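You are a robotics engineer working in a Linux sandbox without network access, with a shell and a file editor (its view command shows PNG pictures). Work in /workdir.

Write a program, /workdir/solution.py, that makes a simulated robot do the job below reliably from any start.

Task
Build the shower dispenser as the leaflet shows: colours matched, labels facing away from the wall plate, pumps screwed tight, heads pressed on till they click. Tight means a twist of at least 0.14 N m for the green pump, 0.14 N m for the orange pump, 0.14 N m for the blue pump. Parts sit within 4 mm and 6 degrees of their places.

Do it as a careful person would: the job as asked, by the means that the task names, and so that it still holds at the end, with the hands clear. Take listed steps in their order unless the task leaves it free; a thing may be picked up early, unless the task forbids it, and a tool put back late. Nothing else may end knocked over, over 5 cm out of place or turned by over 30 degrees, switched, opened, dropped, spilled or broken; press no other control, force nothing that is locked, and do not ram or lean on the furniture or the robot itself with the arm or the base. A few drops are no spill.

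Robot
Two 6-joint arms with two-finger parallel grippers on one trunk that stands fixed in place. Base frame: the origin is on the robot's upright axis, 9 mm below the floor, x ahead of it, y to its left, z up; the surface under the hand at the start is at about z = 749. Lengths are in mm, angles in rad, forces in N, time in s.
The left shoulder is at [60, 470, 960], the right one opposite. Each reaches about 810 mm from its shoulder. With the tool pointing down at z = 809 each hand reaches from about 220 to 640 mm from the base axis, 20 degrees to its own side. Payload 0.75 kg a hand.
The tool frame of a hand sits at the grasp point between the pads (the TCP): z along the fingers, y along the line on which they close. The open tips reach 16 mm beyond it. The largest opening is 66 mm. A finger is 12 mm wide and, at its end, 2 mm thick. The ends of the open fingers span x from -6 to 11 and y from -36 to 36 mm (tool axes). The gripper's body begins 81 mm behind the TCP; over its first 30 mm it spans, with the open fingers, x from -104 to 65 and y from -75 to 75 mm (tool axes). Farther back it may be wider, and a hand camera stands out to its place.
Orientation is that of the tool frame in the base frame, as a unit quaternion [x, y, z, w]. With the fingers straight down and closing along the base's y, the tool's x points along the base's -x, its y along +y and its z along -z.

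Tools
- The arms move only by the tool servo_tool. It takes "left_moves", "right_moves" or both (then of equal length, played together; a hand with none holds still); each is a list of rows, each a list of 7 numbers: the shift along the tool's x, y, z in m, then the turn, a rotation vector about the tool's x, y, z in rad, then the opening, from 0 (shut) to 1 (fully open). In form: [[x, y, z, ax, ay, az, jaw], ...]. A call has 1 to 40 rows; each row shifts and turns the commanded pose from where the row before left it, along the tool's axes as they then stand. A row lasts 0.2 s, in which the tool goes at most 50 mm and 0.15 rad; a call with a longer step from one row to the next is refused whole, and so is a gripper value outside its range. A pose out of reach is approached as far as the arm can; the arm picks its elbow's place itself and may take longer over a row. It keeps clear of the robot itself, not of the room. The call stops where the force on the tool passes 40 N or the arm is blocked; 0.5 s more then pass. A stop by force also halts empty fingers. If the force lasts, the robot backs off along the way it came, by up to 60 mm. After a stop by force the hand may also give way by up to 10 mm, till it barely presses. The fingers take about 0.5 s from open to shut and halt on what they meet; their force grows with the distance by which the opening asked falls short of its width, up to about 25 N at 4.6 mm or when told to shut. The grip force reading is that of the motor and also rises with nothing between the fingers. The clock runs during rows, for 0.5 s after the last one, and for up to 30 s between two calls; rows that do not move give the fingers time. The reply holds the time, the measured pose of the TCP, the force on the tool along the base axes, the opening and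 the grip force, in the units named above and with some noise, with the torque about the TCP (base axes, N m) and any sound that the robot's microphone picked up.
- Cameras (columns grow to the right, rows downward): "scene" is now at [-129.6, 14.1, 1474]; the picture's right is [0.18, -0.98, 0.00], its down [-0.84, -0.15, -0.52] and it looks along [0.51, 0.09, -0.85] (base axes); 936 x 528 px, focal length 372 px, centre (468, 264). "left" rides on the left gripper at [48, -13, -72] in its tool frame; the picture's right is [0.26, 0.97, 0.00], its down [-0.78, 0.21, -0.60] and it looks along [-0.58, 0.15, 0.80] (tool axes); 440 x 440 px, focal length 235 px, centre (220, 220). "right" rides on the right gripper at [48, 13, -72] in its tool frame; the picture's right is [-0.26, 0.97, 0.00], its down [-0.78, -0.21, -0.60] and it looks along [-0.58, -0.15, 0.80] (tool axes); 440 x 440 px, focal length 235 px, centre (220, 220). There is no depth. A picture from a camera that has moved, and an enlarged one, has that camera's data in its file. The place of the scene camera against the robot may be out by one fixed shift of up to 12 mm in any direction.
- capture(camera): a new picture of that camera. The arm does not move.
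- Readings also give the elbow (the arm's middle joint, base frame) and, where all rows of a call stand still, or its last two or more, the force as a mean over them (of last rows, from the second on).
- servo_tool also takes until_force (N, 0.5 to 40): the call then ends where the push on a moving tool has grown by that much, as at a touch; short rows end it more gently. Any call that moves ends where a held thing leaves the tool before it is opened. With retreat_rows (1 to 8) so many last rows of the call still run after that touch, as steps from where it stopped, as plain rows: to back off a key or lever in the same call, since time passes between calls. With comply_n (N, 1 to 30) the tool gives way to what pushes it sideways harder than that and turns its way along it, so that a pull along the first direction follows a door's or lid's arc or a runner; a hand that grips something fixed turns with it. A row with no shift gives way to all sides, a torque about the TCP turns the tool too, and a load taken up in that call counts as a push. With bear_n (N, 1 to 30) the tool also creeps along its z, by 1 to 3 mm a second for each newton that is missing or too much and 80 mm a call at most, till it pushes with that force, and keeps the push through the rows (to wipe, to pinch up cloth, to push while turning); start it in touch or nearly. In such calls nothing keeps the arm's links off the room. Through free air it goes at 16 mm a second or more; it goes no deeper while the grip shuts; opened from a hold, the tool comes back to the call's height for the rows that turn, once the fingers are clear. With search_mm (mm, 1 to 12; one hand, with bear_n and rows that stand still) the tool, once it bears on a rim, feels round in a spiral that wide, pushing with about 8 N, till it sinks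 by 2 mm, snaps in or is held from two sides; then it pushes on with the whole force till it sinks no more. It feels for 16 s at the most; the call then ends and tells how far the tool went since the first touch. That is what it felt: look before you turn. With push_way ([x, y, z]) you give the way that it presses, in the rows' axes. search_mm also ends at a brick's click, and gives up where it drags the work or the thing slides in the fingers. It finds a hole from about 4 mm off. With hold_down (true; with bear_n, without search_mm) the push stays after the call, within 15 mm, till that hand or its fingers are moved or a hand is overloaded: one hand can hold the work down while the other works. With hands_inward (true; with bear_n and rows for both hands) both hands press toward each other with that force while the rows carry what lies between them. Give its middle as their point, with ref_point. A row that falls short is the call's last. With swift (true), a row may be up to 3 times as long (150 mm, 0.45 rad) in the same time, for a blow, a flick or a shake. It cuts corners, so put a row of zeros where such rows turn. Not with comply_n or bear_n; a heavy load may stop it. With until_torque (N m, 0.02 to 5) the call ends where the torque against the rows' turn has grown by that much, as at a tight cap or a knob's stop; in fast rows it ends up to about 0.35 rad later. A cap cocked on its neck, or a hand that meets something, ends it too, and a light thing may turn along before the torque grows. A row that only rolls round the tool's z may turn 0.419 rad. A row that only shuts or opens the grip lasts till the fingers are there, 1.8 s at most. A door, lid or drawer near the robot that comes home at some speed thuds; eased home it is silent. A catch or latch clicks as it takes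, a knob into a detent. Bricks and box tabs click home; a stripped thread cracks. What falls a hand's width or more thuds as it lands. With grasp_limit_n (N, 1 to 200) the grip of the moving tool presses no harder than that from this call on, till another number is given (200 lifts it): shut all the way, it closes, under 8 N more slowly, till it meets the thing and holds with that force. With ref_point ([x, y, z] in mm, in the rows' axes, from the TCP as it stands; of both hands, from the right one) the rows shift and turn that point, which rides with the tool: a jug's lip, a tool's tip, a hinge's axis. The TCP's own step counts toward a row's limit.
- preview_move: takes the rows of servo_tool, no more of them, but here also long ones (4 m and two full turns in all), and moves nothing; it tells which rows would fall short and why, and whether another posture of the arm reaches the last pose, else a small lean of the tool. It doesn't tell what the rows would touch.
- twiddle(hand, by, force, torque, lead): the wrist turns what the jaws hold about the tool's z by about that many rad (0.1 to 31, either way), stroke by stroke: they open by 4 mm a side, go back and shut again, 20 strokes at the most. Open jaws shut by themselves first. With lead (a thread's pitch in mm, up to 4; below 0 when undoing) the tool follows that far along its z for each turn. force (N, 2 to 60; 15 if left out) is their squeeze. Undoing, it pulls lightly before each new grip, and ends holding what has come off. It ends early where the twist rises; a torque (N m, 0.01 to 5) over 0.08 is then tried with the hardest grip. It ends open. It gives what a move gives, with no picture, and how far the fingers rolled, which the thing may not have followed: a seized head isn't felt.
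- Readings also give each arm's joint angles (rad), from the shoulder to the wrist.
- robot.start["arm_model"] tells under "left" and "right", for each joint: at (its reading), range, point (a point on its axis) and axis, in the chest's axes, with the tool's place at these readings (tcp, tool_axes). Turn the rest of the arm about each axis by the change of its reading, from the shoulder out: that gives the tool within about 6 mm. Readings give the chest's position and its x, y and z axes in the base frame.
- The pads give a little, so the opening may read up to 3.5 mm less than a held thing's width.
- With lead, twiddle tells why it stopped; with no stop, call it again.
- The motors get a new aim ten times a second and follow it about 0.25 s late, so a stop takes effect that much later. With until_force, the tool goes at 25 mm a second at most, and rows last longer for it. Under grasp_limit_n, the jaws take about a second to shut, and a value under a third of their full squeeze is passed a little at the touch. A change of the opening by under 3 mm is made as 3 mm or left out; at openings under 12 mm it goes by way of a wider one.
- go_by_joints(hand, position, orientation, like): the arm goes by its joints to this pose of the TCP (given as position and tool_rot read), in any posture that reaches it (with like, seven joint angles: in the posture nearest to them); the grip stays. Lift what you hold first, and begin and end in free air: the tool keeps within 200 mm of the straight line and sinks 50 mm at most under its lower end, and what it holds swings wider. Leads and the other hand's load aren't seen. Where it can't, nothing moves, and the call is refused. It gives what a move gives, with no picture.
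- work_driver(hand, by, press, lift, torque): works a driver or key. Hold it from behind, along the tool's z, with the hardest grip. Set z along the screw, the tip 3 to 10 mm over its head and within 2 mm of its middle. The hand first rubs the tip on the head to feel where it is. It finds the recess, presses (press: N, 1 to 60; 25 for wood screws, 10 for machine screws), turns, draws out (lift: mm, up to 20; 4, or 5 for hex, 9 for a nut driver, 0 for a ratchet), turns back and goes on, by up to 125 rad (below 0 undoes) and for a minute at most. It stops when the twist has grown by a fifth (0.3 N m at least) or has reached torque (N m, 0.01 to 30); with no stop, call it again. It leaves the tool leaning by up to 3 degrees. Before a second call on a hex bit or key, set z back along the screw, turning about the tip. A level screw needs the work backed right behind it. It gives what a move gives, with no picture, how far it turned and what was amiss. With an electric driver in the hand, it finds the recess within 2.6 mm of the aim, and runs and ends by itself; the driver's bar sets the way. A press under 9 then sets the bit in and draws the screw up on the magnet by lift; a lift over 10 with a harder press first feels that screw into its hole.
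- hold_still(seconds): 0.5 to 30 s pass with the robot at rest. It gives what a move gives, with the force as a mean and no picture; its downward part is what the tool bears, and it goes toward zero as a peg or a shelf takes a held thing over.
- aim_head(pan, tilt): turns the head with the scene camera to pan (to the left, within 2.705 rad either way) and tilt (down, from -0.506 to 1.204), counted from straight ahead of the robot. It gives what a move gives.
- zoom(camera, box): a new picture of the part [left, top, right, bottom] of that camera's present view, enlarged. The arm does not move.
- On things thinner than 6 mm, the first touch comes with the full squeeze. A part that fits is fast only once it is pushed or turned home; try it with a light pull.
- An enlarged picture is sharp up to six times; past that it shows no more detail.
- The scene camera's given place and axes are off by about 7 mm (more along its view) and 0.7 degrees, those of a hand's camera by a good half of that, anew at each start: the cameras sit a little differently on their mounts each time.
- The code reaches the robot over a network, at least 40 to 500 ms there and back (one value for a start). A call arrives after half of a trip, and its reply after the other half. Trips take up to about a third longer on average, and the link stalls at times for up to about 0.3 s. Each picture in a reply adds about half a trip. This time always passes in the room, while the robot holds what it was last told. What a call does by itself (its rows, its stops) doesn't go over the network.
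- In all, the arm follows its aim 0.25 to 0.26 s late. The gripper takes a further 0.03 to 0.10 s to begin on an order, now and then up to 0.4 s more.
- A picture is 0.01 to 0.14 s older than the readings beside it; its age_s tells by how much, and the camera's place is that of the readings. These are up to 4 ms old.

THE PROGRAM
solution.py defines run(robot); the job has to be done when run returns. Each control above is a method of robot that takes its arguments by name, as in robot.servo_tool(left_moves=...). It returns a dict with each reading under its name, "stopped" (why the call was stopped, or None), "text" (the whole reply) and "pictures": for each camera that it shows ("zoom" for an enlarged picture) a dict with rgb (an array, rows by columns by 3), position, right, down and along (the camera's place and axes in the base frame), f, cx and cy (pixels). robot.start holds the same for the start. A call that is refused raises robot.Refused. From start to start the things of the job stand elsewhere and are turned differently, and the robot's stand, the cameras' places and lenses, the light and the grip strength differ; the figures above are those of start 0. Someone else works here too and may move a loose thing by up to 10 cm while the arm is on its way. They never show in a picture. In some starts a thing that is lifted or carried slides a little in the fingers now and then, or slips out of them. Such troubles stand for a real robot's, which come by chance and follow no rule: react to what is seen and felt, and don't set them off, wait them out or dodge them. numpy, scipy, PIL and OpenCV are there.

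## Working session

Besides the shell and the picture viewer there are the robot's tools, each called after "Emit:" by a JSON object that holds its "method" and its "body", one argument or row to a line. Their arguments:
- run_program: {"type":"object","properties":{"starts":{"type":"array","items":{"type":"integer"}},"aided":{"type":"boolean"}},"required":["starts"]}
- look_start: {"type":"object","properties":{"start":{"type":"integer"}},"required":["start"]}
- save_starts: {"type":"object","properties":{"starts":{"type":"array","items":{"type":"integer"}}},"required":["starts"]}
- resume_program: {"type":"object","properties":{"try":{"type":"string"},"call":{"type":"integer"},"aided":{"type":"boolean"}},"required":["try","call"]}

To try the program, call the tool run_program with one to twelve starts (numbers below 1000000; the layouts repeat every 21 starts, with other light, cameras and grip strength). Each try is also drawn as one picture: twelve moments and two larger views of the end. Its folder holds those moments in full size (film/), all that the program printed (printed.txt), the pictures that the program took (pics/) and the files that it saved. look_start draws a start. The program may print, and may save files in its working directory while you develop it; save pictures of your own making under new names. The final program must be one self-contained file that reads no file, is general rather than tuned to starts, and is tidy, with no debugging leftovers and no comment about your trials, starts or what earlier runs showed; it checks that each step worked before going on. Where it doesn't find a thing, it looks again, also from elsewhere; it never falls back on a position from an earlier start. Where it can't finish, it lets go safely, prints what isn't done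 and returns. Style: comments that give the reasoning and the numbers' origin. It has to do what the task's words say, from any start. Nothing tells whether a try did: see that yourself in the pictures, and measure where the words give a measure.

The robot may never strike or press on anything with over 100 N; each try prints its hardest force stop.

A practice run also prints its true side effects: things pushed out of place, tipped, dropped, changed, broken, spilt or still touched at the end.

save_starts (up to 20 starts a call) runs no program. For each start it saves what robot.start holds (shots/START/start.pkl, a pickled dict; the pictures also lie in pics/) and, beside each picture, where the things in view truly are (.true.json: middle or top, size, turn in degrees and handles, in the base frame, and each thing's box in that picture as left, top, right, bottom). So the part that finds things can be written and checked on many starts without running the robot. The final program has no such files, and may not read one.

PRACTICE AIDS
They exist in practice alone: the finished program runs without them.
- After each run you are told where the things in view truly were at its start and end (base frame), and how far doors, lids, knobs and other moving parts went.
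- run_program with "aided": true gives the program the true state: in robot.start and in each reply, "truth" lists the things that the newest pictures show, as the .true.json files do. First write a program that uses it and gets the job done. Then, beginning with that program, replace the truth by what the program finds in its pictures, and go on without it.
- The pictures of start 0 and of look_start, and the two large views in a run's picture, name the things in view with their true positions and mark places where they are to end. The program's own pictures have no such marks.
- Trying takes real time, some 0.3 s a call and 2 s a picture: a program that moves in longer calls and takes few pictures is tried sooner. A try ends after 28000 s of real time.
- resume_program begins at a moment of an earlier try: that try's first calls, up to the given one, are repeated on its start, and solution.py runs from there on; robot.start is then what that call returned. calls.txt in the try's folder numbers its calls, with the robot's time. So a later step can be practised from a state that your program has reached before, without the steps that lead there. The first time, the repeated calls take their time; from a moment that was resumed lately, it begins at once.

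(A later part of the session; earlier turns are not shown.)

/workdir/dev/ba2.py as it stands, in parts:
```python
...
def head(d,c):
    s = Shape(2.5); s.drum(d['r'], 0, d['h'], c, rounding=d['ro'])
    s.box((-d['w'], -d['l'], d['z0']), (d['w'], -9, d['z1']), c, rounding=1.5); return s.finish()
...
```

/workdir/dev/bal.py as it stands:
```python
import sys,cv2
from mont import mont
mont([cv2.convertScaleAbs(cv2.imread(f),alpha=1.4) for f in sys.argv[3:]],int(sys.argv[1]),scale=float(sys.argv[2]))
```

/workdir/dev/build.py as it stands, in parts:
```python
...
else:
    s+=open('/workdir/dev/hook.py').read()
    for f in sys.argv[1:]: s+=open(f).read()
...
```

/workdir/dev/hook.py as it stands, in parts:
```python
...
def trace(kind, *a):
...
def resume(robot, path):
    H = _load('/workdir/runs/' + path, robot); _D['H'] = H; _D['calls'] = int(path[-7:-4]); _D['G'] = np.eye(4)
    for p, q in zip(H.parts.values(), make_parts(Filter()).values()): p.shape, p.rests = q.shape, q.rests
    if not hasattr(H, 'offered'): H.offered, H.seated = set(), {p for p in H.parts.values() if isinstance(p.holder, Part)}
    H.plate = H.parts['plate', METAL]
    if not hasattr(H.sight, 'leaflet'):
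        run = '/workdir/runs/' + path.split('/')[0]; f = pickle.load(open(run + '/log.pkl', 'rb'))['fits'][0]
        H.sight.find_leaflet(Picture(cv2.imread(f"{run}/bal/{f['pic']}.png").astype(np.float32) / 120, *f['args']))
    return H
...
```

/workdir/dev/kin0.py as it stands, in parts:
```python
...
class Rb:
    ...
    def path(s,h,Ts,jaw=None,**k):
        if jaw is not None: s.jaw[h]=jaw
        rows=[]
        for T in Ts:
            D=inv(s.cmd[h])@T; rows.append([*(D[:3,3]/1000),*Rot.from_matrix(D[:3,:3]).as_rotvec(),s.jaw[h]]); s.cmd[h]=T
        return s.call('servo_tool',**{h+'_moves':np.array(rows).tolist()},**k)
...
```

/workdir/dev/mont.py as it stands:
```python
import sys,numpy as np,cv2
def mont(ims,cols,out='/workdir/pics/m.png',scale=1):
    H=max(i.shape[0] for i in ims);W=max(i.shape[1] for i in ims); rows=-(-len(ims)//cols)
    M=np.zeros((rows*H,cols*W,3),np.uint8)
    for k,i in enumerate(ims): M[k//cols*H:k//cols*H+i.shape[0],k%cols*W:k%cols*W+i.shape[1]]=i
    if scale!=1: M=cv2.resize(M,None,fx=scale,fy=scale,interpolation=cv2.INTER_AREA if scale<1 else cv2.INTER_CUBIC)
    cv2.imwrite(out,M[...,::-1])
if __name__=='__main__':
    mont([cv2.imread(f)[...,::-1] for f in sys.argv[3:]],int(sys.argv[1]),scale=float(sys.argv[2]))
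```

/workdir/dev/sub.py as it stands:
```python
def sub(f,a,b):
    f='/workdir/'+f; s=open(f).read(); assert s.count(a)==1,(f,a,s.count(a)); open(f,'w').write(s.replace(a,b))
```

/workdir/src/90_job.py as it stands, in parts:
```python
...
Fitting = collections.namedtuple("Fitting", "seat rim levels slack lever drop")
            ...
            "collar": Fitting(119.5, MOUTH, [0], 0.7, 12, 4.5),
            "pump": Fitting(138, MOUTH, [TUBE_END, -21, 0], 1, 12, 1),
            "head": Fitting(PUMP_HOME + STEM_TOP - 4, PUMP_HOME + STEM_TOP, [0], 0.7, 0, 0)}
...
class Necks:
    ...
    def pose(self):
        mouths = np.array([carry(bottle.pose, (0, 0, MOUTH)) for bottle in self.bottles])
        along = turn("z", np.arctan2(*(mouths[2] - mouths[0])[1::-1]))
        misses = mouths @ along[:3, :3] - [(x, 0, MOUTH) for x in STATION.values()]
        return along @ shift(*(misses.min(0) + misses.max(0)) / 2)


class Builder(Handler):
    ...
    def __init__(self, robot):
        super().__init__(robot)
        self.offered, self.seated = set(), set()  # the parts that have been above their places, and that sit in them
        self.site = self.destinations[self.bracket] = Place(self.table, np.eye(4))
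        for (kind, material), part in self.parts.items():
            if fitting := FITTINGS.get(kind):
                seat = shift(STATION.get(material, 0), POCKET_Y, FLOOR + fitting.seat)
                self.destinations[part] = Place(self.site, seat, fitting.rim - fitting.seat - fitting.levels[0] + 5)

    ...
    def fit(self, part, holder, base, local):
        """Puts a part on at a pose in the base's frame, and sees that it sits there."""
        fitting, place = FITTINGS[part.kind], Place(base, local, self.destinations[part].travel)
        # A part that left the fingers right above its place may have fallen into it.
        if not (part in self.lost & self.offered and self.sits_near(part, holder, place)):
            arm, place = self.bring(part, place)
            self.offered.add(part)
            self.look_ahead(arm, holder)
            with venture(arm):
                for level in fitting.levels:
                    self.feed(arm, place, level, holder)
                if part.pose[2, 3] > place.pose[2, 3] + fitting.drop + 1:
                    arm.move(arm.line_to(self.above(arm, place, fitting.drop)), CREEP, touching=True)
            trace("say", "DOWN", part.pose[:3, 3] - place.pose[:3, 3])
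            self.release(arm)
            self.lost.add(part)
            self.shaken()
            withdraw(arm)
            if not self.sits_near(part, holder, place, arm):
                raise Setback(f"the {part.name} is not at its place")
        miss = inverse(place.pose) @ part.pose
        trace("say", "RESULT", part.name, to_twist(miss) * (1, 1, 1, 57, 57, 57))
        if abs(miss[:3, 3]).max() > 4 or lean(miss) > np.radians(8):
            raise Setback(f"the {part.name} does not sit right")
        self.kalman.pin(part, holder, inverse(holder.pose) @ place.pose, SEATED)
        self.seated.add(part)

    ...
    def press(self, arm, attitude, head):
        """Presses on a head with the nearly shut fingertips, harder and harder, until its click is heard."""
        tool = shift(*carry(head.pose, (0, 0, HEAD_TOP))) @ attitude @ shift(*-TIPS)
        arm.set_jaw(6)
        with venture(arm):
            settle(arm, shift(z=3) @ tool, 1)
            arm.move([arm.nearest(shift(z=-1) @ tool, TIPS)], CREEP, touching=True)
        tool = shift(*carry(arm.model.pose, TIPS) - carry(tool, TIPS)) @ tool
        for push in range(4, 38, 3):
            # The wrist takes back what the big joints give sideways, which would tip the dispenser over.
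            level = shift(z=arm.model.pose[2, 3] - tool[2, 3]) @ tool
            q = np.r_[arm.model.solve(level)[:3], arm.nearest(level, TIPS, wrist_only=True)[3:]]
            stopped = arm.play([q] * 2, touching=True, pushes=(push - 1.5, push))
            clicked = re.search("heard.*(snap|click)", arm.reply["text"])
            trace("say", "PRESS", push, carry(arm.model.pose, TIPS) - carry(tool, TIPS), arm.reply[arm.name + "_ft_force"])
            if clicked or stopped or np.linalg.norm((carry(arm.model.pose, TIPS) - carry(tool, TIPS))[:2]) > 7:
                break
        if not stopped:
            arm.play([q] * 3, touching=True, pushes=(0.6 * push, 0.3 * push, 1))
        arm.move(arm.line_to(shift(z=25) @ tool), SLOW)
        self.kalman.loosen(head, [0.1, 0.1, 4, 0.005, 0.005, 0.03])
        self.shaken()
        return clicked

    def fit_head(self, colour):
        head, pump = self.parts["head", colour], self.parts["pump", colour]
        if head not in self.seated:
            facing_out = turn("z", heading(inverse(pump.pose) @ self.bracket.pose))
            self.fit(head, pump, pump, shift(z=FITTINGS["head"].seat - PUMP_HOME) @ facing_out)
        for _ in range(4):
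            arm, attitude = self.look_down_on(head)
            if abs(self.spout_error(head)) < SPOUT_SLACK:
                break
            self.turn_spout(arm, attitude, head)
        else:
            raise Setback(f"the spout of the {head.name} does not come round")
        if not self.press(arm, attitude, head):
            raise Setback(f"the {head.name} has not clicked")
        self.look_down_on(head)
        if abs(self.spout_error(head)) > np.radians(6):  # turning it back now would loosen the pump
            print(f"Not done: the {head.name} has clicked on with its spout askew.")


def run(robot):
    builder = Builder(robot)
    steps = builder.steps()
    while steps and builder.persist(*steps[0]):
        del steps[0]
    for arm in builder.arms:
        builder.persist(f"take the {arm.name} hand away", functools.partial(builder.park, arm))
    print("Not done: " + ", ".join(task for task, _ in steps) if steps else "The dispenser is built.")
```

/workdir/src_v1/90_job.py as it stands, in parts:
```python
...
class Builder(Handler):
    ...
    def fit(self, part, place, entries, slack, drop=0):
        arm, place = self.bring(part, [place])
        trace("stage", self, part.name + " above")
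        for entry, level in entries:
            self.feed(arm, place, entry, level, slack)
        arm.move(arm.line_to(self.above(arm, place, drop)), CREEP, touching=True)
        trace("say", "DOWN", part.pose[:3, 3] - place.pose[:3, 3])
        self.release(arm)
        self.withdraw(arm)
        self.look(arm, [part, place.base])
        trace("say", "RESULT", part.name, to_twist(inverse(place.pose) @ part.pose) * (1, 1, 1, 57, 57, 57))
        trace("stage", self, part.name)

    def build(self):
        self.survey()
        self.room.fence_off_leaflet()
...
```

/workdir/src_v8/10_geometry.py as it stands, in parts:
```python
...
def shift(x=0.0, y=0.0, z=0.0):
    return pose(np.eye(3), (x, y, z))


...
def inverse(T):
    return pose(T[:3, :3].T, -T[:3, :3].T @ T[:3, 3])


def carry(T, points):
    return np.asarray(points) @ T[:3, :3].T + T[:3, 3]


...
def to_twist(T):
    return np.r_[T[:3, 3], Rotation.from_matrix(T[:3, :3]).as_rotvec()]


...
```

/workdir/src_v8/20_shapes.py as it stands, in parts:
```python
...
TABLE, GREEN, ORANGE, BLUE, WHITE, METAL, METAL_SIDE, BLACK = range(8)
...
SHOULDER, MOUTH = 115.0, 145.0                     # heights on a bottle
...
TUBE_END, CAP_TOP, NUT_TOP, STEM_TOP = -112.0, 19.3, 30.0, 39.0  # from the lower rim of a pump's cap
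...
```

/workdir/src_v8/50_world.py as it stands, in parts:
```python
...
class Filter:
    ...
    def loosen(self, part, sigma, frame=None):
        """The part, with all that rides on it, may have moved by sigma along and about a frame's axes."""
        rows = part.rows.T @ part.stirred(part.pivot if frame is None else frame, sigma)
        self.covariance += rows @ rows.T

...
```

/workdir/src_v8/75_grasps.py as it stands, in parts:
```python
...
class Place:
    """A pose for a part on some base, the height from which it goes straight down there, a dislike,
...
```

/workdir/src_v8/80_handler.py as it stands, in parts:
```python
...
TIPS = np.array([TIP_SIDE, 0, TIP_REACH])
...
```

```bash
cd /workdir && awk '$1>=876 && $1<=912' runs/062_start84/trace.txt | cut -c1-150 | grep -E "look|SPOUT|^87[6-9]|^88[01]"; echo; grep -B32 -A3 "SETBACK" runs/062_start86/trace.txt | grep -E "PRESS|SPOUT|<|SETB" | cut -c1-130; grep -A40 "SETBACK" runs/062_start86/trace.txt | grep -E "PRESS|SPOUT|<" | cut -c1-100; echo; cat runs/06[12]*/trace.txt | grep -A1 "heard: snap" | grep PRESS | sed -E 's/.*PRESS ([0-9]+) \[([^]]*)\].*/\1 \2/' | awk '{printf "%s:%.0f/%.0f ", $1, sqrt($2*$2+$3*$3), $4}'; R=runs/062_start84/bal; python3 dev/bal.py 3 0.9 $R/869.png $R/891.png $R/$(ls $R | awk -F. '$1>901 && $1<912' | sed -n 2p)
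```

```text
876  1534     mv l T [382. 227. 939.] miss [-1.   1.7  0.3] [-1 -6  8 -3 -3 -6] F [ 2 -1 13] op 6.2
876  1534   PRESS 10 [ 0.7  0.3 -0.5] [1.7, -1.4, 13.2]
877  1535     mv l T [383. 228. 938.] miss [-0.7  2.2 -0.5] [-1 -4  8 -6 -2 -5] F [-1  2 14] op 6.2
877  1535   PRESS 13 [ 1.4  0.7 -0.8] [-1.2, 1.7, 14.4]
878  1536     mv l T [380. 231. 929.] miss [-2.5  5.5 -9.1] [-4  9 19 -8 -4 -5] F [ 2 -1  6] op 6.2
878  1536   PRESS 16 [-1.   4.3 -9.4] [2.2, -0.8, 5.7]
879  1537     mv l T [377. 234. 915.] miss [ -4.2   8.4 -15. ] [ -4  21  23 -16   0   0] F [ 2 -1  6] op 6.2
879  1537   PRESS 19 [ -5.    7.5 -24. ] [1.8, -0.9, 6.3]
880  1538     mv l T [380. 230. 918.] miss [ -1.8   4.2 -11.9] [-4 21 12 -5 -4 -5] F [ 3  0 -4] op 6.2
881  1540     mv l   [381. 227. 962.] miss [-0.4  0.3 -1.8] [ 2  3  2 -3  0  0] F [ 4 -2 -7] op 6.2
881  1540 SETBACK the green head has not clicked ['fit_head']
881  1540 STAGE setback cpu 113
888  1543   look s gbo:0.49 obo:0.84 bbo:0.86 br:0.73!22 br:0.75 pl:0.83 gpu:0.69 opu:0.83 bpu:0.81 gco:0.83 oco:0.83 bco:0.85 ghe:0.80 ohe:0.85 bhe:0
890  1552   look l br:0.63 pl:0.80 gpu:0.67 opu:0.74 gco:0.72 oco:0.76!13 bco:0.77 ghe:0.61 ghe:0.61
891  1552   look l br:0.69!32 br:0.74 pl:0.78 gpu:0.73 gco:0.75!12 oco:0.59 ghe:0.58!36 ghe:0.64
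891  1552   SPOUT green head -2.3 [-0.6  1.  31.5]
905  1570   look l br:0.68!17 pl:0.78 gpu:0.77 opu:0.76 gco:0.80 oco:0.68 bco:0.78 ghe:0.80 ghe:0.80
906  1570   look l br:0.57!15 pl:0.84 gpu:0.74 gco:0.78 oco:0.61 ghe:0.75
906  1570   SPOUT green head -6.7 [-0.3  0.3 29.6]
909  1580   look r ohe:0.86
912  1584   look r ohe:0.83

778  1442   SPOUT orange head 0.5 [ 0.3  1.5 36.4]
783  1450   PRESS 4 [-0.  -0.1 -0.1] [-0.7, -0.8, 7.1]
784  1452   PRESS 7 [-0.4  0.3 -0.5] [-3.7, 5.9, 7.0]
785  1453   PRESS 10 [-1.  -0.  -0.4] [-1.3, 2.1, 10.2]
786  1454   PRESS 13 [-1.2  0.  -0.9] [-2.3, 4.0, 12.5]
787  1455   PRESS 16 [-1.5 -0.1 -0.6] [0.3, -1.3, 16.1]
788  1456   PRESS 19 [-1.6 -0.4 -0.6] [6.4, -8.2, 25.3]
789  1457   PRESS 22 [-1.6 -0.4 -0.7] [2.1, 0.3, 26.3]
790  1458   PRESS 25 [-2.  -0.5 -0.8] [5.2, -5.2, 33.0]
791  1459   PRESS 28 [-2.  -0.3 -0.9] [3.1, -1.5, 33.9]
792  1460    < servo_tool stopped in row 2 (left hand): the force on the tool passed its limit at 41 N (the readings are from afte
792  1460   PRESS 31 [-1.4 -0.1 -0.5] [0.7, -1.3, 2.8]
793  1462 SETBACK the orange head has not clicked ['fit_head']
803  1477   SPOUT orange head 1.4 [ 0.2  1.6 35.4]
808  1485   PRESS 4 [ 0.  -0.  -0.3] [-1.4, 2.6, 5.7]
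809  1486   PRESS 7 [-0.3  0.4 -0.5] [-4.4, 6.7, 6.0]
810  1487   PRESS 10 [-0.4  0.5 -0.8] [5.0, -6.4, 14.2]
811  1488   PRESS 13 [ 0.4  0.4 -1.3] [5.6, -5.1, 16.1]
812  1489   PRESS 16 [ 0.1  0.4 -1.5] [4.9, -5.6, 19.9]
813  1490   PRESS 19 [-0.1  1.  -3.5] [1.4, 0.0, 14.3]
814  1491    < servo_tool None ['heard: snap']
814  1491   PRESS 22 [-0.3  0.5 -5.4] [6.8, -5.8, 23.6]
819  1496   SPOUT orange head -0.1 [ 0.2  1.9 30.1]
```

View /workdir/pics/m.png

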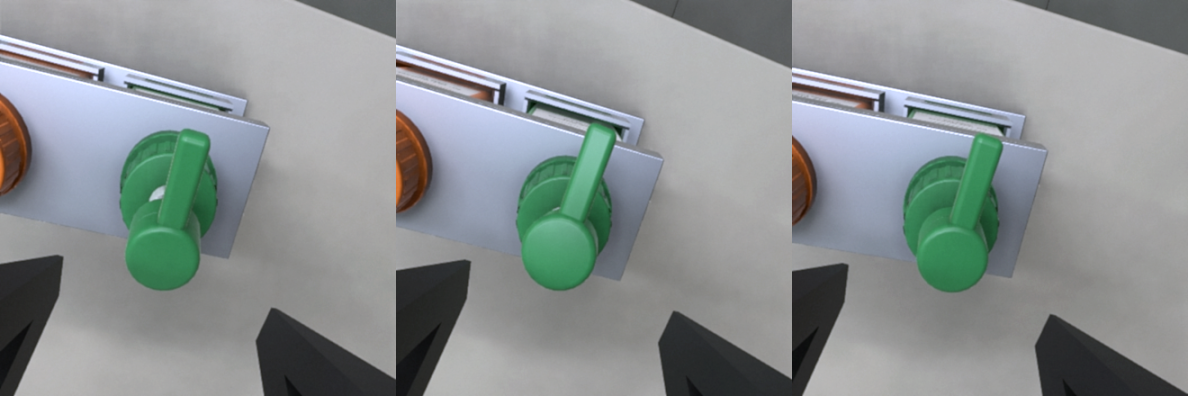

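```bash
cd /workdir && python3 - <<'E'
import sys; sys.path.insert(0,'dev')
from sub import sub
f='src/90_job.py'
sub(f,'''Fitting(138, MOUTH, [TUBE_END, -21, 0], 1, 12, 1),''','''Fitting(138, MOUTH, [TUBE_END, -21], 1, 12, 4),''')
sub(f,'''        miss = inverse(place.pose) @ part.pose
        trace("say", "RESULT", part.name, to_twist(miss) * (1, 1, 1, 57, 57, 57))
''','''        trace("say", "RESULT", part.name, to_twist(inverse(place.pose) @ part.pose) * (1, 1, 1, 57, 57, 57))
        if part.kind == "pump":  # its cap may stay up on the mouth until it is turned
            place = Place(place, shift(z=np.clip(part.pose[2, 3] - place.pose[2, 3], 0, MOUTH - fitting.seat)))
        miss = inverse(place.pose) @ part.pose
''')
sub(f,'''            if clicked or stopped or np.linalg.norm((carry(arm.model.pose, TIPS) - carry(tool, TIPS))[:2]) > 7:
                break
''','''            # A head clicks after 5 mm; tips that have gone much farther have slid off it.
            if clicked or stopped or np.linalg.norm(carry(arm.model.pose, TIPS) - carry(tool, TIPS)) > 8.5:
                break
''')
sub(f,'''        self.kalman.loosen(head, [0.1, 0.1, 4, 0.005, 0.005, 0.03])
''','''        self.kalman.loosen(head, [1, 1, 4, 0.06, 0.06, 0.1])
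''')
sub(f,'''            print(f"Not done: the {head.name} has clicked on with its spout askew.")
''','''            self.flaws.append(f"turn the spout of the {head.name} straight")
''')
sub(f,'''        self.site = self.destinations[self.bracket]''','''        self.flaws = []  # what is amiss and cannot be mended
        self.site = self.destinations[self.bracket]''')
sub(f,'''    print("Not done: " + ", ".join(task for task, _ in steps) if steps else "The dispenser is built.")''','''    undone = builder.flaws + [task for task, _ in steps]
    print("Not done: " + ", ".join(undone) if undone else "The dispenser is built.")''')
sub('dev/hook.py',"    H.plate = H.parts['plate', METAL]\n","    H.plate = H.parts['plate', METAL]; H.flaws = []\n")
E
cat runs/06[12]*/trace.txt | grep -A2 "heard: snap" | grep PRESS | sed -E 's/.*PRESS ([0-9]+) \[([^]]*)\].*/\1 \2/' | awk '{printf "%s:%.0f/%.1f ", $1, sqrt($2*$2+$3*$3), $4}'; grep -n "^class Place" -A16 src/75_grasps.py; python3 dev/build.py
```

```text
19:1/-5.2 19:0/-6.0 22:2/-6.2 19:1/-4.8 19:2/-4.9 19:1/-6.5 19:1/-6.1 22:2/-6.2 25:1/-5.9 19:0/-4.6 19:1/-5.9 25:1/-5.8 25:1/-6.5 19:2/-6.6 22:1/-6.2 22:1/-5.5 22:0/-5.0 22:0/-5.9 22:1/-6.7 19:3/-5.2 19:1/-5.9 22:1/-6.0 19:2/-5.3 22:1/-5.1 19:1/-6.2 19:1/-5.3 25:2/-5.8 25:2/-6.7 22:3/-5.4 19:2/-5.3 19:1/-5.5 22:1/-4.9 19:1/-6.1 19:0/-5.2 22:0/-5.6 22:1/-6.0 19:0/-5.5 19:0/-5.1 22:1/-5.6 22:1/-6.4 19:1/-5.7 19:1/-6.3 22:1/-6.5 22:1/-5.9 19:2/-7.2 19:2/-5.9 22:2/-5.0 22:3/-6.7 19:1/-5.3 19:1/-6.0 19:1/-6.5 10:1/-3.5 22:2/-5.8 22:2/-5.8 16:1/-5.0 22:1/-5.7 19:2/-5.2 19:2/-5.4 22:1/-5.4 22:2/-5.9 22:2/-5.4 19:2/-5.9 22:1/-5.7 123:class Place:
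124-    """A pose for a part on some base, the height from which it goes straight down there, a dislike,
125-    and the place to which it is then slid, if any."""
126-
127-    def __init__(self, base, local, travel=LIFT, cost=0.0, then=None):
128-        self.base, self.local, self.travel, self.cost, self.then = base, local, travel, cost, then
129-
130-    @property
131-    def pose(self):
132-        return self.base.pose @ self.local
133-
134-
135-class Planner:
136-    """The cheapest way of one part to its goal, as a chain of grasps with stops on the table between them.
137-
138-    A part that is only to be put aside makes at least one stop. What is now at its goal does not count
139-    then, and a way on from the stop is liked but not needed.
2820 lines
```

Emit:
{"method": "run_program", "body": {
  "starts": [81,82,88,89,90,91,92,93,94,95,96,97]
}}

```text
start 81: the program ran to its end; ended at 1398 s after 865 calls; force stops 0; side effects: none; picture: runs/065_start81/film.png
truly, at the start (base frame, mm): dispenser bracket middle [423.0, -58.0, 780.0], turned -107.0 degrees; shampoo bottle middle [329.0, 83.0, 817.0], turned -73.0 degrees; green collar middle [595.0, -18.0, 749.0], turned -96.0 degrees; conditioner bottle middle [628.0, 296.0, 817.0], turned 107.0 degrees; orange collar middle [591.0, 62.0, 749.0], turned 20.0 degrees; body wash bottle middle [433.0, 145.0, 817.0], turned 163.0 degrees; blue collar middle [526.0, 143.0, 749.0], turned -122.0 degrees; neck plate middle [307.0, -107.0, 753.0], turned -96.0 degrees; green pump middle [458.0, -574.0, 757.0], turned 141.0 degrees; green pump head middle [354.0, -275.0, 754.0], turned 78.0 degrees; orange pump middle [475.0, -119.0, 757.0], turned -131.0 degrees; orange pump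 head middle [287.0, -273.0, 754.0], turned 95.0 degrees; blue pump middle [499.0, -200.0, 757.0], turned 17.0 degrees; blue pump head middle [481.0, -387.0, 754.0], turned -112.0 degrees; dispenser leaflet middle [745.0, -177.0, 878.0], turned -104.0 degrees
truly, at the end (base frame, mm): dispenser bracket middle [440.0, 275.0, 780.0], turned -15.0 degrees; shampoo bottle middle [367.0, 293.0, 821.0], turned -16.0 degrees; green collar middle [367.0, 293.0, 872.0], turned 158.0 degrees; conditioner bottle middle [438.0, 273.0, 821.0], turned -16.0 degrees; orange collar middle [439.0, 272.0, 872.0], turned -58.0 degrees; body wash bottle middle [511.0, 254.0, 821.0], turned -15.0 degrees; blue collar middle [511.0, 254.0, 872.0], turned 85.0 degrees; neck plate middle [439.0, 273.0, 860.0], turned -15.0 degrees; green pump middle [367.0, 293.0, 842.0], turned -101.0 degrees; green pump head middle [363.0, 282.0, 918.0], turned -16.0 degrees; orange pump middle [438.0, 273.0, 842.0], turned 63.0 degrees; orange pump head middle [436.0, 262.0, 918.0], turned -14.0 degrees; blue pump middle [511.0, 254.0, 842.0], turned 96.0 degrees; blue pump head middle [508.0, 242.0, 918.0], turned -14.0 degrees
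The dispenser is built.

start 82: the program ran to its end; ended at 1532 s after 803 calls; force stops 0; side effects: none; picture: runs/065_start82/film.png
truly, at the start (base frame, mm): dispenser bracket middle [410.0, -197.0, 770.0], turned 69.0 degrees; shampoo bottle middle [625.0, -158.0, 808.0], turned -80.0 degrees; green collar middle [595.0, 24.0, 740.0], turned 127.0 degrees; conditioner bottle middle [503.0, 84.0, 808.0], turned 13.0 degrees; orange collar middle [494.0, 3.0, 740.0], turned 140.0 degrees; body wash bottle middle [587.0, -280.0, 808.0], turned 162.0 degrees; blue collar middle [439.0, 349.0, 740.0], turned -161.0 degrees; neck plate middle [314.0, 15.0, 743.0], turned 75.0 degrees; green pump middle [256.0, -190.0, 747.0], turned 74.0 degrees; green pump head middle [585.0, -388.0, 744.0], turned -41.0 degrees; orange pump middle [258.0, -297.0, 747.0], turned -121.0 degrees; orange pump head middle [238.0, -468.0, 744.0], turned 17.0 degrees; blue pump middle [357.0, -406.0, 747.0], turned -127.0 degrees; blue pump head middle [485.0, -442.0, 744.0], turned -44.0 degrees; dispenser leaflet middle [800.0, -202.0, 868.0], turned -96.0 degrees
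truly, at the end (base frame, mm): dispenser bracket middle [394.0, -120.0, 770.0], turned 133.0 degrees; shampoo bottle middle [446.0, -174.0, 812.0], turned 132.0 degrees; green collar middle [446.0, -174.0, 863.0], turned 132.0 degrees; conditioner bottle middle [396.0, -118.0, 812.0], turned 131.0 degrees; orange collar middle [395.0, -118.0, 863.0], turned 138.0 degrees; body wash bottle middle [344.0, -63.0, 812.0], turned 131.0 degrees; blue collar middle [345.0, -63.0, 863.0], turned -55.0 degrees; neck plate middle [396.0, -119.0, 850.0], turned 132.0 degrees; green pump middle [446.0, -174.0, 832.0], turned -61.0 degrees; green pump head middle [454.0, -166.0, 908.0], turned 132.0 degrees; orange pump middle [396.0, -118.0, 832.0], turned 118.0 degrees; orange pump head middle [404.0, -111.0, 908.0], turned 133.0 degrees; blue pump middle [344.0, -63.0, 832.0], turned -158.0 degrees; blue pump head middle [353.0, -55.0, 909.0], turned 133.0 degrees
Trying to press the green head on: the green head has moved
The dispenser is built.

start 88: the program ran to its end; ended at 1592 s after 914 calls; force stops 0; side effects: none; picture: runs/065_start88/film.png
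truly, at the start (base frame, mm): dispenser bracket middle [475.0, -60.0, 769.0], turned 1.0 degrees; shampoo bottle middle [317.0, 155.0, 806.0], turned -155.0 degrees; green collar middle [505.0, -179.0, 738.0], turned -7.0 degrees; conditioner bottle middle [406.0, 153.0, 806.0], turned 103.0 degrees; orange collar middle [566.0, 38.0, 738.0], turned -86.0 degrees; body wash bottle middle [372.0, 57.0, 806.0], turned -108.0 degrees; blue collar middle [493.0, 267.0, 738.0], turned 118.0 degrees; neck plate middle [367.0, -225.0, 742.0], turned -129.0 degrees; green pump middle [411.0, -592.0, 745.0], turned -169.0 degrees; green pump head middle [323.0, -520.0, 743.0], turned 158.0 degrees; orange pump middle [511.0, -194.0, 747.0], turned -27.0 degrees; orange pump head middle [566.0, -404.0, 743.0], turned 65.0 degrees; blue pump middle [320.0, -536.0, 754.0], turned -69.0 degrees; blue pump head middle [501.0, -245.0, 743.0], turned 112.0 degrees; dispenser leaflet middle [737.0, -159.0, 866.0], turned -88.0 degrees
truly, at the end (base frame, mm): dispenser bracket middle [357.0, -162.0, 769.0], turned -135.0 degrees; shampoo bottle middle [410.0, -108.0, 810.0], turned -135.0 degrees; green collar middle [410.0, -108.0, 861.0], turned -36.0 degrees; conditioner bottle middle [356.0, -161.0, 810.0], turned -137.0 degrees; orange collar middle [356.0, -161.0, 861.0], turned -132.0 degrees; body wash bottle middle [303.0, -214.0, 810.0], turned -137.0 degrees; blue collar middle [303.0, -214.0, 861.0], turned 14.0 degrees; neck plate middle [357.0, -160.0, 849.0], turned 45.0 degrees; green pump middle [410.0, -108.0, 831.0], turned -50.0 degrees; green pump head middle [402.0, -99.0, 906.0], turned -136.0 degrees; orange pump middle [356.0, -161.0, 831.0], turned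 -55.0 degrees; orange pump head middle [348.0, -153.0, 907.0], turned -136.0 degrees; blue pump middle [303.0, -214.0, 831.0], turned -27.0 degrees; blue pump head middle [294.0, -206.0, 906.0], turned -135.0 degrees
Trying to stand the bracket within reach: the plate has left the fingers
Trying to put the orange bottle in: the right arm was stopped: stopped in row 7 (right hand): the held thing left the tool; the commanded pose is now the measured one
Trying to put the green pump in: the green pump has left the fingers
The dispenser is built.

start 89: the program ran to its end; ended at 1318 s after 764 calls; force stops 0; side effects: none; picture: runs/065_start89/film.png
truly, at the start (base frame, mm): dispenser bracket middle [400.0, 127.0, 767.0], turned 148.0 degrees; shampoo bottle middle [582.0, 125.0, 805.0], turned 141.0 degrees; green collar middle [598.0, 265.0, 737.0], turned -168.0 degrees; conditioner bottle middle [569.0, 468.0, 805.0], turned -14.0 degrees; orange collar middle [309.0, 450.0, 737.0], turned -38.0 degrees; body wash bottle middle [387.0, 565.0, 805.0], turned -153.0 degrees; blue collar middle [388.0, 306.0, 737.0], turned 55.0 degrees; neck plate middle [420.0, -124.0, 740.0], turned 10.0 degrees; green pump middle [538.0, -438.0, 744.0], turned 157.0 degrees; green pump head middle [417.0, -381.0, 741.0], turned 25.0 degrees; orange pump middle [383.0, -166.0, 750.0], turned -112.0 degrees; orange pump head middle [360.0, -16.0, 741.0], turned 97.0 degrees; blue pump middle [483.0, -402.0, 744.0], turned 126.0 degrees; blue pump head middle [554.0, -336.0, 741.0], turned 120.0 degrees
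truly, at the end (base frame, mm): dispenser bracket middle [359.0, 160.0, 767.0], turned 119.0 degrees; shampoo bottle middle [397.0, 95.0, 809.0], turned 118.0 degrees; green collar middle [397.0, 95.0, 860.0], turned 177.0 degrees; conditioner bottle middle [361.0, 161.0, 809.0], turned 118.0 degrees; orange collar middle [361.0, 161.0, 860.0], turned -170.0 degrees; body wash bottle middle [325.0, 226.0, 809.0], turned 118.0 degrees; blue collar middle [325.0, 226.0, 860.0], turned -105.0 degrees; neck plate middle [361.0, 161.0, 847.0], turned -61.0 degrees; green pump middle [397.0, 95.0, 829.0], turned -103.0 degrees; green pump head middle [407.0, 100.0, 905.0], turned 118.0 degrees; orange pump middle [361.0, 161.0, 829.0], turned -125.0 degrees; orange pump head middle [371.0, 166.0, 905.0], turned 120.0 degrees; blue pump middle [325.0, 226.0, 829.0], turned -124.0 degrees; blue pump head middle [335.0, 232.0, 905.0], turned 120.0 degrees
The dispenser is built.

start 90: the program ran to its end; ended at 1740 s after 837 calls; force stops 0; side effects: none; picture: runs/065_start90/film.png
truly, at the start (base frame, mm): dispenser bracket middle [432.0, -138.0, 778.0], turned 84.0 degrees; shampoo bottle middle [619.0, 394.0, 815.0], turned 81.0 degrees; green collar middle [395.0, 254.0, 747.0], turned -141.0 degrees; conditioner bottle middle [300.0, 318.0, 815.0], turned -113.0 degrees; orange collar middle [571.0, 150.0, 747.0], turned 139.0 degrees; body wash bottle middle [539.0, 53.0, 815.0], turned 176.0 degrees; blue collar middle [527.0, -74.0, 747.0], turned 174.0 degrees; neck plate middle [292.0, 75.0, 751.0], turned 85.0 degrees; green pump middle [345.0, -174.0, 754.0], turned 137.0 degrees; green pump head middle [386.0, -324.0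, 752.0], turned 13.0 degrees; orange pump middle [459.0, -463.0, 754.0], turned -47.0 degrees; orange pump head middle [408.0, -461.0, 752.0], turned 91.0 degrees; blue pump middle [633.0, -337.0, 755.0], turned 157.0 degrees; blue pump head middle [383.0, 68.0, 752.0], turned 95.0 degrees
truly, at the end (base frame, mm): dispenser bracket middle [318.0, -127.0, 778.0], turned 88.0 degrees; shampoo bottle middle [317.0, -202.0, 819.0], turned 88.0 degrees; green collar middle [317.0, -201.0, 870.0], turned 47.0 degrees; conditioner bottle middle [319.0, -127.0, 819.0], turned 88.0 degrees; orange collar middle [320.0, -127.0, 870.0], turned 154.0 degrees; body wash bottle middle [322.0, -51.0, 819.0], turned 88.0 degrees; blue collar middle [322.0, -52.0, 870.0], turned -96.0 degrees; neck plate middle [320.0, -126.0, 858.0], turned -92.0 degrees; green pump middle [317.0, -202.0, 840.0], turned -35.0 degrees; green pump head middle [328.0, -202.0, 915.0], turned 89.0 degrees; orange pump middle [319.0, -127.0, 840.0], turned 111.0 degrees; orange pump head middle [330.0, -128.0, 915.0], turned 89.0 degrees; blue pump middle [322.0, -51.0, 840.0], turned 168.0 degrees; blue pump head middle [334.0, -51.0, 915.0], turned 89.0 degrees
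Trying to put the blue pump in: the blue pump has slipped
The dispenser is built.

start 91: the program ran to its end; ended at 1370 s after 789 calls; force stops 0; side effects: none; picture: runs/065_start91/film.png
truly, at the start (base frame, mm): dispenser bracket middle [450.0, -45.0, 772.0], turned -89.0 degrees; shampoo bottle middle [508.0, 161.0, 810.0], turned -53.0 degrees; green collar middle [423.0, 128.0, 742.0], turned -14.0 degrees; conditioner bottle middle [483.0, 272.0, 810.0], turned 104.0 degrees; orange collar middle [612.0, 338.0, 742.0], turned 8.0 degrees; body wash bottle middle [584.0, -87.0, 810.0], turned -90.0 degrees; blue collar middle [354.0, 245.0, 742.0], turned 107.0 degrees; neck plate middle [308.0, 49.0, 745.0], turned 91.0 degrees; green pump middle [577.0, -371.0, 749.0], turned -133.0 degrees; green pump head middle [366.0, -341.0, 746.0], turned 45.0 degrees; orange pump middle [304.0, -384.0, 749.0], turned 1.0 degrees; orange pump head middle [260.0, -148.0, 746.0], turned 162.0 degrees; blue pump middle [266.0, -69.0, 749.0], turned -147.0 degrees; blue pump head middle [581.0, -198.0, 746.0], turned 14.0 degrees
truly, at the end (base frame, mm): dispenser bracket middle [383.0, -198.0, 772.0], turned 43.0 degrees; shampoo bottle middle [328.0, -250.0, 814.0], turned 42.0 degrees; green collar middle [328.0, -250.0, 865.0], turned 75.0 degrees; conditioner bottle middle [385.0, -199.0, 814.0], turned 42.0 degrees; orange collar middle [384.0, -200.0, 865.0], turned 6.0 degrees; body wash bottle middle [439.0, -149.0, 814.0], turned 42.0 degrees; blue collar middle [439.0, -150.0, 865.0], turned -28.0 degrees; neck plate middle [383.0, -200.0, 852.0], turned 42.0 degrees; green pump middle [328.0, -250.0, 834.0],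 turned -50.0 degrees; green pump head middle [336.0, -259.0, 910.0], turned 44.0 degrees; orange pump middle [385.0, -199.0, 834.0], turned -61.0 degrees; orange pump head middle [393.0, -208.0, 910.0], turned 43.0 degrees; blue pump middle [439.0, -149.0, 834.0], turned 136.0 degrees; blue pump head middle [447.0, -157.0, 910.0], turned 43.0 degrees
The dispenser is built.

start 92: the program ran to its end; ended at 1818 s after 827 calls; force stops 0; side effects: none; picture: runs/065_start92/film.png
truly, at the start (base frame, mm): dispenser bracket middle [553.0, -83.0, 766.0], turned 104.0 degrees; shampoo bottle middle [593.0, 234.0, 804.0], turned -6.0 degrees; green collar middle [412.0, 137.0, 736.0], turned -20.0 degrees; conditioner bottle middle [341.0, 225.0, 804.0], turned -8.0 degrees; orange collar middle [418.0, 335.0, 736.0], turned -57.0 degrees; body wash bottle middle [558.0, 89.0, 804.0], turned -165.0 degrees; blue collar middle [646.0, 385.0, 736.0], turned -7.0 degrees; neck plate middle [333.0, -12.0, 739.0], turned 113.0 degrees; green pump head middle [532.0, -278.0, 740.0], turned -99.0 degrees; orange pump middle [326.0, -256.0, 743.0], turned -58.0 degrees; orange pump head middle [390.0, -544.0, 740.0], turned -32.0 degrees; blue pump middle [385.0, -378.0, 743.0], turned -175.0 degrees; dispenser leaflet middle [794.0, -153.0, 864.0], turned -108.0 degrees
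truly, at the end (base frame, mm): dispenser bracket middle [342.0, -126.0, 766.0], turned 104.0 degrees; shampoo bottle middle [361.0, -198.0, 808.0], turned 104.0 degrees; green collar middle [360.0, -198.0, 859.0], turned 158.0 degrees; conditioner bottle middle [344.0, -126.0, 808.0], turned 103.0 degrees; orange collar middle [343.0, -126.0, 859.0], turned 72.0 degrees; body wash bottle middle [326.0, -53.0, 808.0], turned 102.0 degrees; blue collar middle [326.0, -54.0, 859.0], turned -40.0 degrees; neck plate middle [343.0, -126.0, 846.0], turned 103.0 degrees; green pump middle [361.0, -198.0, 828.0], turned 52.0 degrees; green pump head middle [372.0, -195.0, 904.0], turned 103.0 degrees; orange pump middle [344.0, -126.0, 828.0], turned 167.0 degrees; orange pump head middle [355.0, -123.0, 905.0], turned 103.0 degrees; blue pump middle [326.0, -53.0, 828.0], turned 38.0 degrees; blue pump head middle [337.0, -50.0, 904.0], turned 103.0 degrees
Trying to put the blue collar on: the blue collar has moved
The dispenser is built.

start 93: the program ran to its end; ended at 1404 s after 790 calls; force stops 0; side effects: none; picture: runs/065_start93/film.png
truly, at the start (base frame, mm): dispenser bracket middle [505.0, -20.0, 777.0], turned 180.0 degrees; shampoo bottle middle [561.0, 394.0, 814.0], turned 97.0 degrees; green collar middle [388.0, 54.0, 746.0], turned -160.0 degrees; conditioner bottle middle [333.0, 324.0, 814.0], turned 124.0 degrees; orange collar middle [606.0, 145.0, 746.0], turned -30.0 degrees; body wash bottle middle [519.0, 181.0, 814.0], turned -1.0 degrees; blue collar middle [556.0, 247.0, 746.0], turned 4.0 degrees; neck plate middle [287.0, 123.0, 750.0], turned 95.0 degrees; green pump middle [454.0, -568.0, 754.0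], turned 29.0 degrees; green pump head middle [441.0, -213.0, 751.0], turned -25.0 degrees; orange pump middle [280.0, -170.0, 754.0], turned -156.0 degrees; orange pump head middle [311.0, -512.0, 751.0], turned -38.0 degrees; blue pump middle [304.0, -394.0, 753.0], turned 177.0 degrees; blue pump head middle [424.0, -418.0, 751.0], turned -16.0 degrees
truly, at the end (base frame, mm): dispenser bracket middle [362.0, -159.0, 777.0], turned 60.0 degrees; shampoo bottle middle [326.0, -226.0, 818.0], turned 59.0 degrees; green collar middle [326.0, -225.0, 869.0], turned 105.0 degrees; conditioner bottle middle [364.0, -161.0, 818.0], turned 58.0 degrees; orange collar middle [364.0, -160.0, 869.0], turned -95.0 degrees; body wash bottle middle [402.0, -95.0, 818.0], turned 58.0 degrees; blue collar middle [402.0, -95.0, 869.0], turned -87.0 degrees; neck plate middle [364.0, -161.0, 857.0], turned -121.0 degrees; green pump middle [326.0, -226.0, 839.0], turned 167.0 degrees; green pump head middle [335.0, -231.0, 914.0], turned 60.0 degrees; orange pump middle [364.0, -161.0, 839.0], turned 173.0 degrees; orange pump head middle [374.0, -166.0, 914.0], turned 60.0 degrees; blue pump middle [402.0, -95.0, 839.0], turned -152.0 degrees; blue pump head middle [412.0, -101.0, 914.0], turned 60.0 degrees
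The dispenser is built.

start 94: the program ran to its end; ended at 1453 s after 807 calls; force stops 0; side effects: none; picture: runs/065_start94/film.png
truly, at the start (base frame, mm): dispenser bracket middle [521.0, -9.0, 771.0], turned 95.0 degrees; shampoo bottle middle [400.0, 151.0, 808.0], turned -11.0 degrees; green collar middle [317.0, 305.0, 740.0], turned 167.0 degrees; conditioner bottle middle [349.0, 54.0, 808.0], turned 67.0 degrees; orange collar middle [574.0, 252.0, 740.0], turned -3.0 degrees; body wash bottle middle [428.0, -76.0, 808.0], turned 161.0 degrees; blue collar middle [445.0, 238.0, 740.0], turned 145.0 degrees; neck plate middle [328.0, -253.0, 744.0], turned -172.0 degrees; green pump middle [386.0, -411.0, 747.0], turned 162.0 degrees; green pump head middle [295.0, -367.0, 745.0], turned 145.0 degrees; orange pump middle [306.0, -542.0, 748.0], turned -81.0 degrees; orange pump head middle [422.0, -595.0, 745.0], turned -94.0 degrees; blue pump middle [590.0, -264.0, 747.0], turned 127.0 degrees
truly, at the end (base frame, mm): dispenser bracket middle [302.0, -158.0, 771.0], turned -90.0 degrees; shampoo bottle middle [300.0, -83.0, 812.0], turned -90.0 degrees; green collar middle [300.0, -83.0, 863.0], turned -75.0 degrees; conditioner bottle middle [299.0, -158.0, 812.0], turned -90.0 degrees; orange collar middle [298.0, -158.0, 863.0], turned -121.0 degrees; body wash bottle middle [299.0, -233.0, 812.0], turned -91.0 degrees; blue collar middle [298.0, -234.0, 863.0], turned 162.0 degrees; neck plate middle [299.0, -159.0, 851.0], turned -90.0 degrees; green pump middle [300.0, -83.0, 833.0], turned -22.0 degrees; green pump head middle [289.0, -83.0, 908.0], turned -91.0 degrees; orange pump middle [299.0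, -158.0, 833.0], turned -97.0 degrees; orange pump head middle [288.0, -158.0, 908.0], turned -90.0 degrees; blue pump middle [299.0, -233.0, 833.0], turned 174.0 degrees; blue pump head middle [287.0, -233.0, 908.0], turned -90.0 degrees
Trying to put the blue bottle in: the blue bottle has slipped
The dispenser is built.

start 95: the program did not end by itself; ended at 14 s after 12 calls; force stops 0; side effects: none; picture: runs/065_start95/film.png
truly, at the start (base frame, mm): dispenser bracket middle [462.0, 2.0, 771.0], turned 166.0 degrees; shampoo bottle middle [575.0, 156.0, 808.0], turned 62.0 degrees; green collar middle [450.0, 404.0, 740.0], turned -26.0 degrees; conditioner bottle middle [620.0, 275.0, 808.0], turned -9.0 degrees; orange collar middle [450.0, 280.0, 740.0], turned -116.0 degrees; body wash bottle middle [397.0, 189.0, 808.0], turned -67.0 degrees; blue collar middle [342.0, 282.0, 740.0], turned -44.0 degrees; neck plate middle [276.0, 30.0, 744.0], turned -96.0 degrees; green pump middle [553.0, -484.0, 747.0], turned -141.0 degrees; green pump head middle [418.0, -479.0, 745.0], turned 164.0 degrees; orange pump middle [391.0, -222.0, 747.0], turned 139.0 degrees; orange pump head middle [444.0, -230.0, 745.0], turned -86.0 degrees; blue pump middle [358.0, -229.0, 747.0], turned 118.0 degrees; blue pump head middle [566.0, -134.0, 745.0], turned 18.0 degrees
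truly, at the end (base frame, mm): dispenser bracket middle [462.0, 2.0, 771.0], turned 166.0 degrees; shampoo bottle middle [575.0, 156.0, 808.0], turned 62.0 degrees; green collar middle [450.0, 404.0, 740.0], turned -26.0 degrees; conditioner bottle middle [620.0, 275.0, 808.0], turned -9.0 degrees; orange collar middle [450.0, 280.0, 740.0], turned -116.0 degrees; body wash bottle middle [397.0, 189.0, 808.0], turned -67.0 degrees; blue collar middle [342.0, 282.0, 740.0], turned -44.0 degrees; neck plate middle [276.0, 30.0, 744.0], turned -96.0 degrees; green pump middle [553.0, -484.0, 747.0], turned -141.0 degrees; green pump head middle [418.0, -479.0, 745.0], turned 164.0 degrees; orange pump middle [391.0, -222.0, 747.0], turned 139.0 degrees; orange pump head middle [444.0, -230.0, 745.0], turned -86.0 degrees; blue pump middle [358.0, -229.0, 747.0], turned 118.0 degrees; blue pump head middle [566.0, -134.0, 745.0], turned 18.0 degrees

start 96: the program ran to its end; ended at 2963 s after 1307 calls; force stops 0; side effects: none; picture: runs/065_start96/film.png
truly, at the start (base frame, mm): dispenser bracket middle [394.0, -108.0, 782.0], turned 67.0 degrees; shampoo bottle middle [391.0, 265.0, 819.0], turned -160.0 degrees; green collar middle [272.0, -9.0, 751.0], turned -71.0 degrees; conditioner bottle middle [517.0, 200.0, 819.0], turned 155.0 degrees; orange collar middle [601.0, 355.0, 751.0], turned -54.0 degrees; body wash bottle middle [431.0, 358.0, 819.0], turned 133.0 degrees; neck plate middle [555.0, -110.0, 755.0], turned 82.0 degrees; green pump middle [516.0, -198.0, 765.0], turned 169.0 degrees; green pump head middle [574.0, -412.0, 756.0], turned 117.0 degrees; orange pump middle [316.0, -469.0, 758.0], turned 144.0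 degrees; orange pump head middle [284.0, -128.0, 756.0], turned -87.0 degrees; blue pump middle [271.0, -178.0, 758.0], turned -179.0 degrees; blue pump head middle [264.0, -217.0, 755.0], turned 139.0 degrees
truly, at the end (base frame, mm): dispenser bracket middle [414.0, 113.0, 782.0], turned 44.0 degrees; shampoo bottle middle [361.0, 59.0, 823.0], turned 44.0 degrees; green collar middle [362.0, 59.0, 874.0], turned -117.0 degrees; conditioner bottle middle [416.0, 110.0, 823.0], turned 44.0 degrees; orange collar middle [416.0, 110.0, 874.0], turned -131.0 degrees; body wash bottle middle [470.0, 164.0, 823.0], turned 43.0 degrees; blue collar middle [470.0, 164.0, 874.0], turned -59.0 degrees; neck plate middle [416.0, 111.0, 862.0], turned 44.0 degrees; green pump middle [361.0, 59.0, 844.0], turned 104.0 degrees; green pump head middle [375.0, 50.0, 912.0], turned 59.0 degrees; orange pump middle [416.0, 110.0, 844.0], turned -84.0 degrees; orange pump head middle [284.0, -128.0, 756.0], turned -87.0 degrees; blue pump middle [470.0, 164.0, 844.0], turned 149.0 degrees; blue pump head middle [260.0, -219.0, 756.0], turned 142.0 degrees
Trying to put the neck plate on: the right arm was stopped: stopped in row 5 (right hand): the held thing left the tool; the commanded pose is now the measured one
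Trying to press the green head on: the green head is not at its place
Trying to press the green head on: the green head is nowhere to be seen
Trying to press the green head on: the green head is nowhere to be seen
Trying to press the green head on: the green head is nowhere to be seen
Trying to press the green head on: no grasp takes the green head to its place
Trying to press the green head on: the green head is nowhere to be seen
Trying to press the green head on: the green head is nowhere to be seen
Trying to press the green head on: the green head is nowhere to be seen
Trying to press the green head on: the green head is nowhere to be seen
Not done: press the green head on, press the orange head on, press the blue head on

start 97: the program ran to its end; ended at 1669 s after 852 calls; force stops 0; side effects: none; picture: runs/065_start97/film.png
truly, at the start (base frame, mm): dispenser bracket middle [552.0, -339.0, 781.0], turned -96.0 degrees; shampoo bottle middle [597.0, -40.0, 818.0], turned 37.0 degrees; green collar middle [481.0, -92.0, 750.0], turned -70.0 degrees; conditioner bottle middle [371.0, 232.0, 818.0], turned 115.0 degrees; orange collar middle [614.0, 55.0, 750.0], turned -22.0 degrees; body wash bottle middle [699.0, 185.0, 818.0], turned -17.0 degrees; blue collar middle [522.0, 362.0, 750.0], turned 71.0 degrees; neck plate middle [388.0, -39.0, 754.0], turned -95.0 degrees; green pump middle [303.0, -410.0, 757.0], turned -66.0 degrees; green pump head middle [265.0, -400.0, 755.0], turned -152.0 degrees; orange pump middle [383.0, -256.0, 758.0], turned -68.0 degrees; orange pump head middle [651.0, -455.0, 755.0], turned -126.0 degrees; blue pump middle [280.0, -309.0, 757.0], turned 19.0 degrees; blue pump head middle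 [278.0, -246.0, 755.0], turned 157.0 degrees
truly, at the end (base frame, mm): dispenser bracket middle [366.0, -144.0, 781.0], turned -76.0 degrees; shampoo bottle middle [346.0, -71.0, 822.0], turned -76.0 degrees; green collar middle [346.0, -72.0, 873.0], turned -56.0 degrees; conditioner bottle middle [365.0, -144.0, 822.0], turned -77.0 degrees; orange collar middle [365.0, -144.0, 873.0], turned 150.0 degrees; body wash bottle middle [382.0, -216.0, 822.0], turned -77.0 degrees; blue collar middle [382.0, -217.0, 873.0], turned 20.0 degrees; neck plate middle [364.0, -143.0, 861.0], turned -76.0 degrees; green pump middle [346.0, -71.0, 843.0], turned 173.0 degrees; green pump head middle [335.0, -74.0, 918.0], turned -75.0 degrees; orange pump middle [365.0, -144.0, 843.0], turned 10.0 degrees; orange pump head middle [354.0, -146.0, 918.0], turned -75.0 degrees; blue pump middle [382.0, -216.0, 843.0], turned 163.0 degrees; blue pump head middle [371.0, -219.0, 918.0], turned -76.0 degrees
Trying to put the orange collar on: the orange collar has turned too far in the fingers
The dispenser is built.
```

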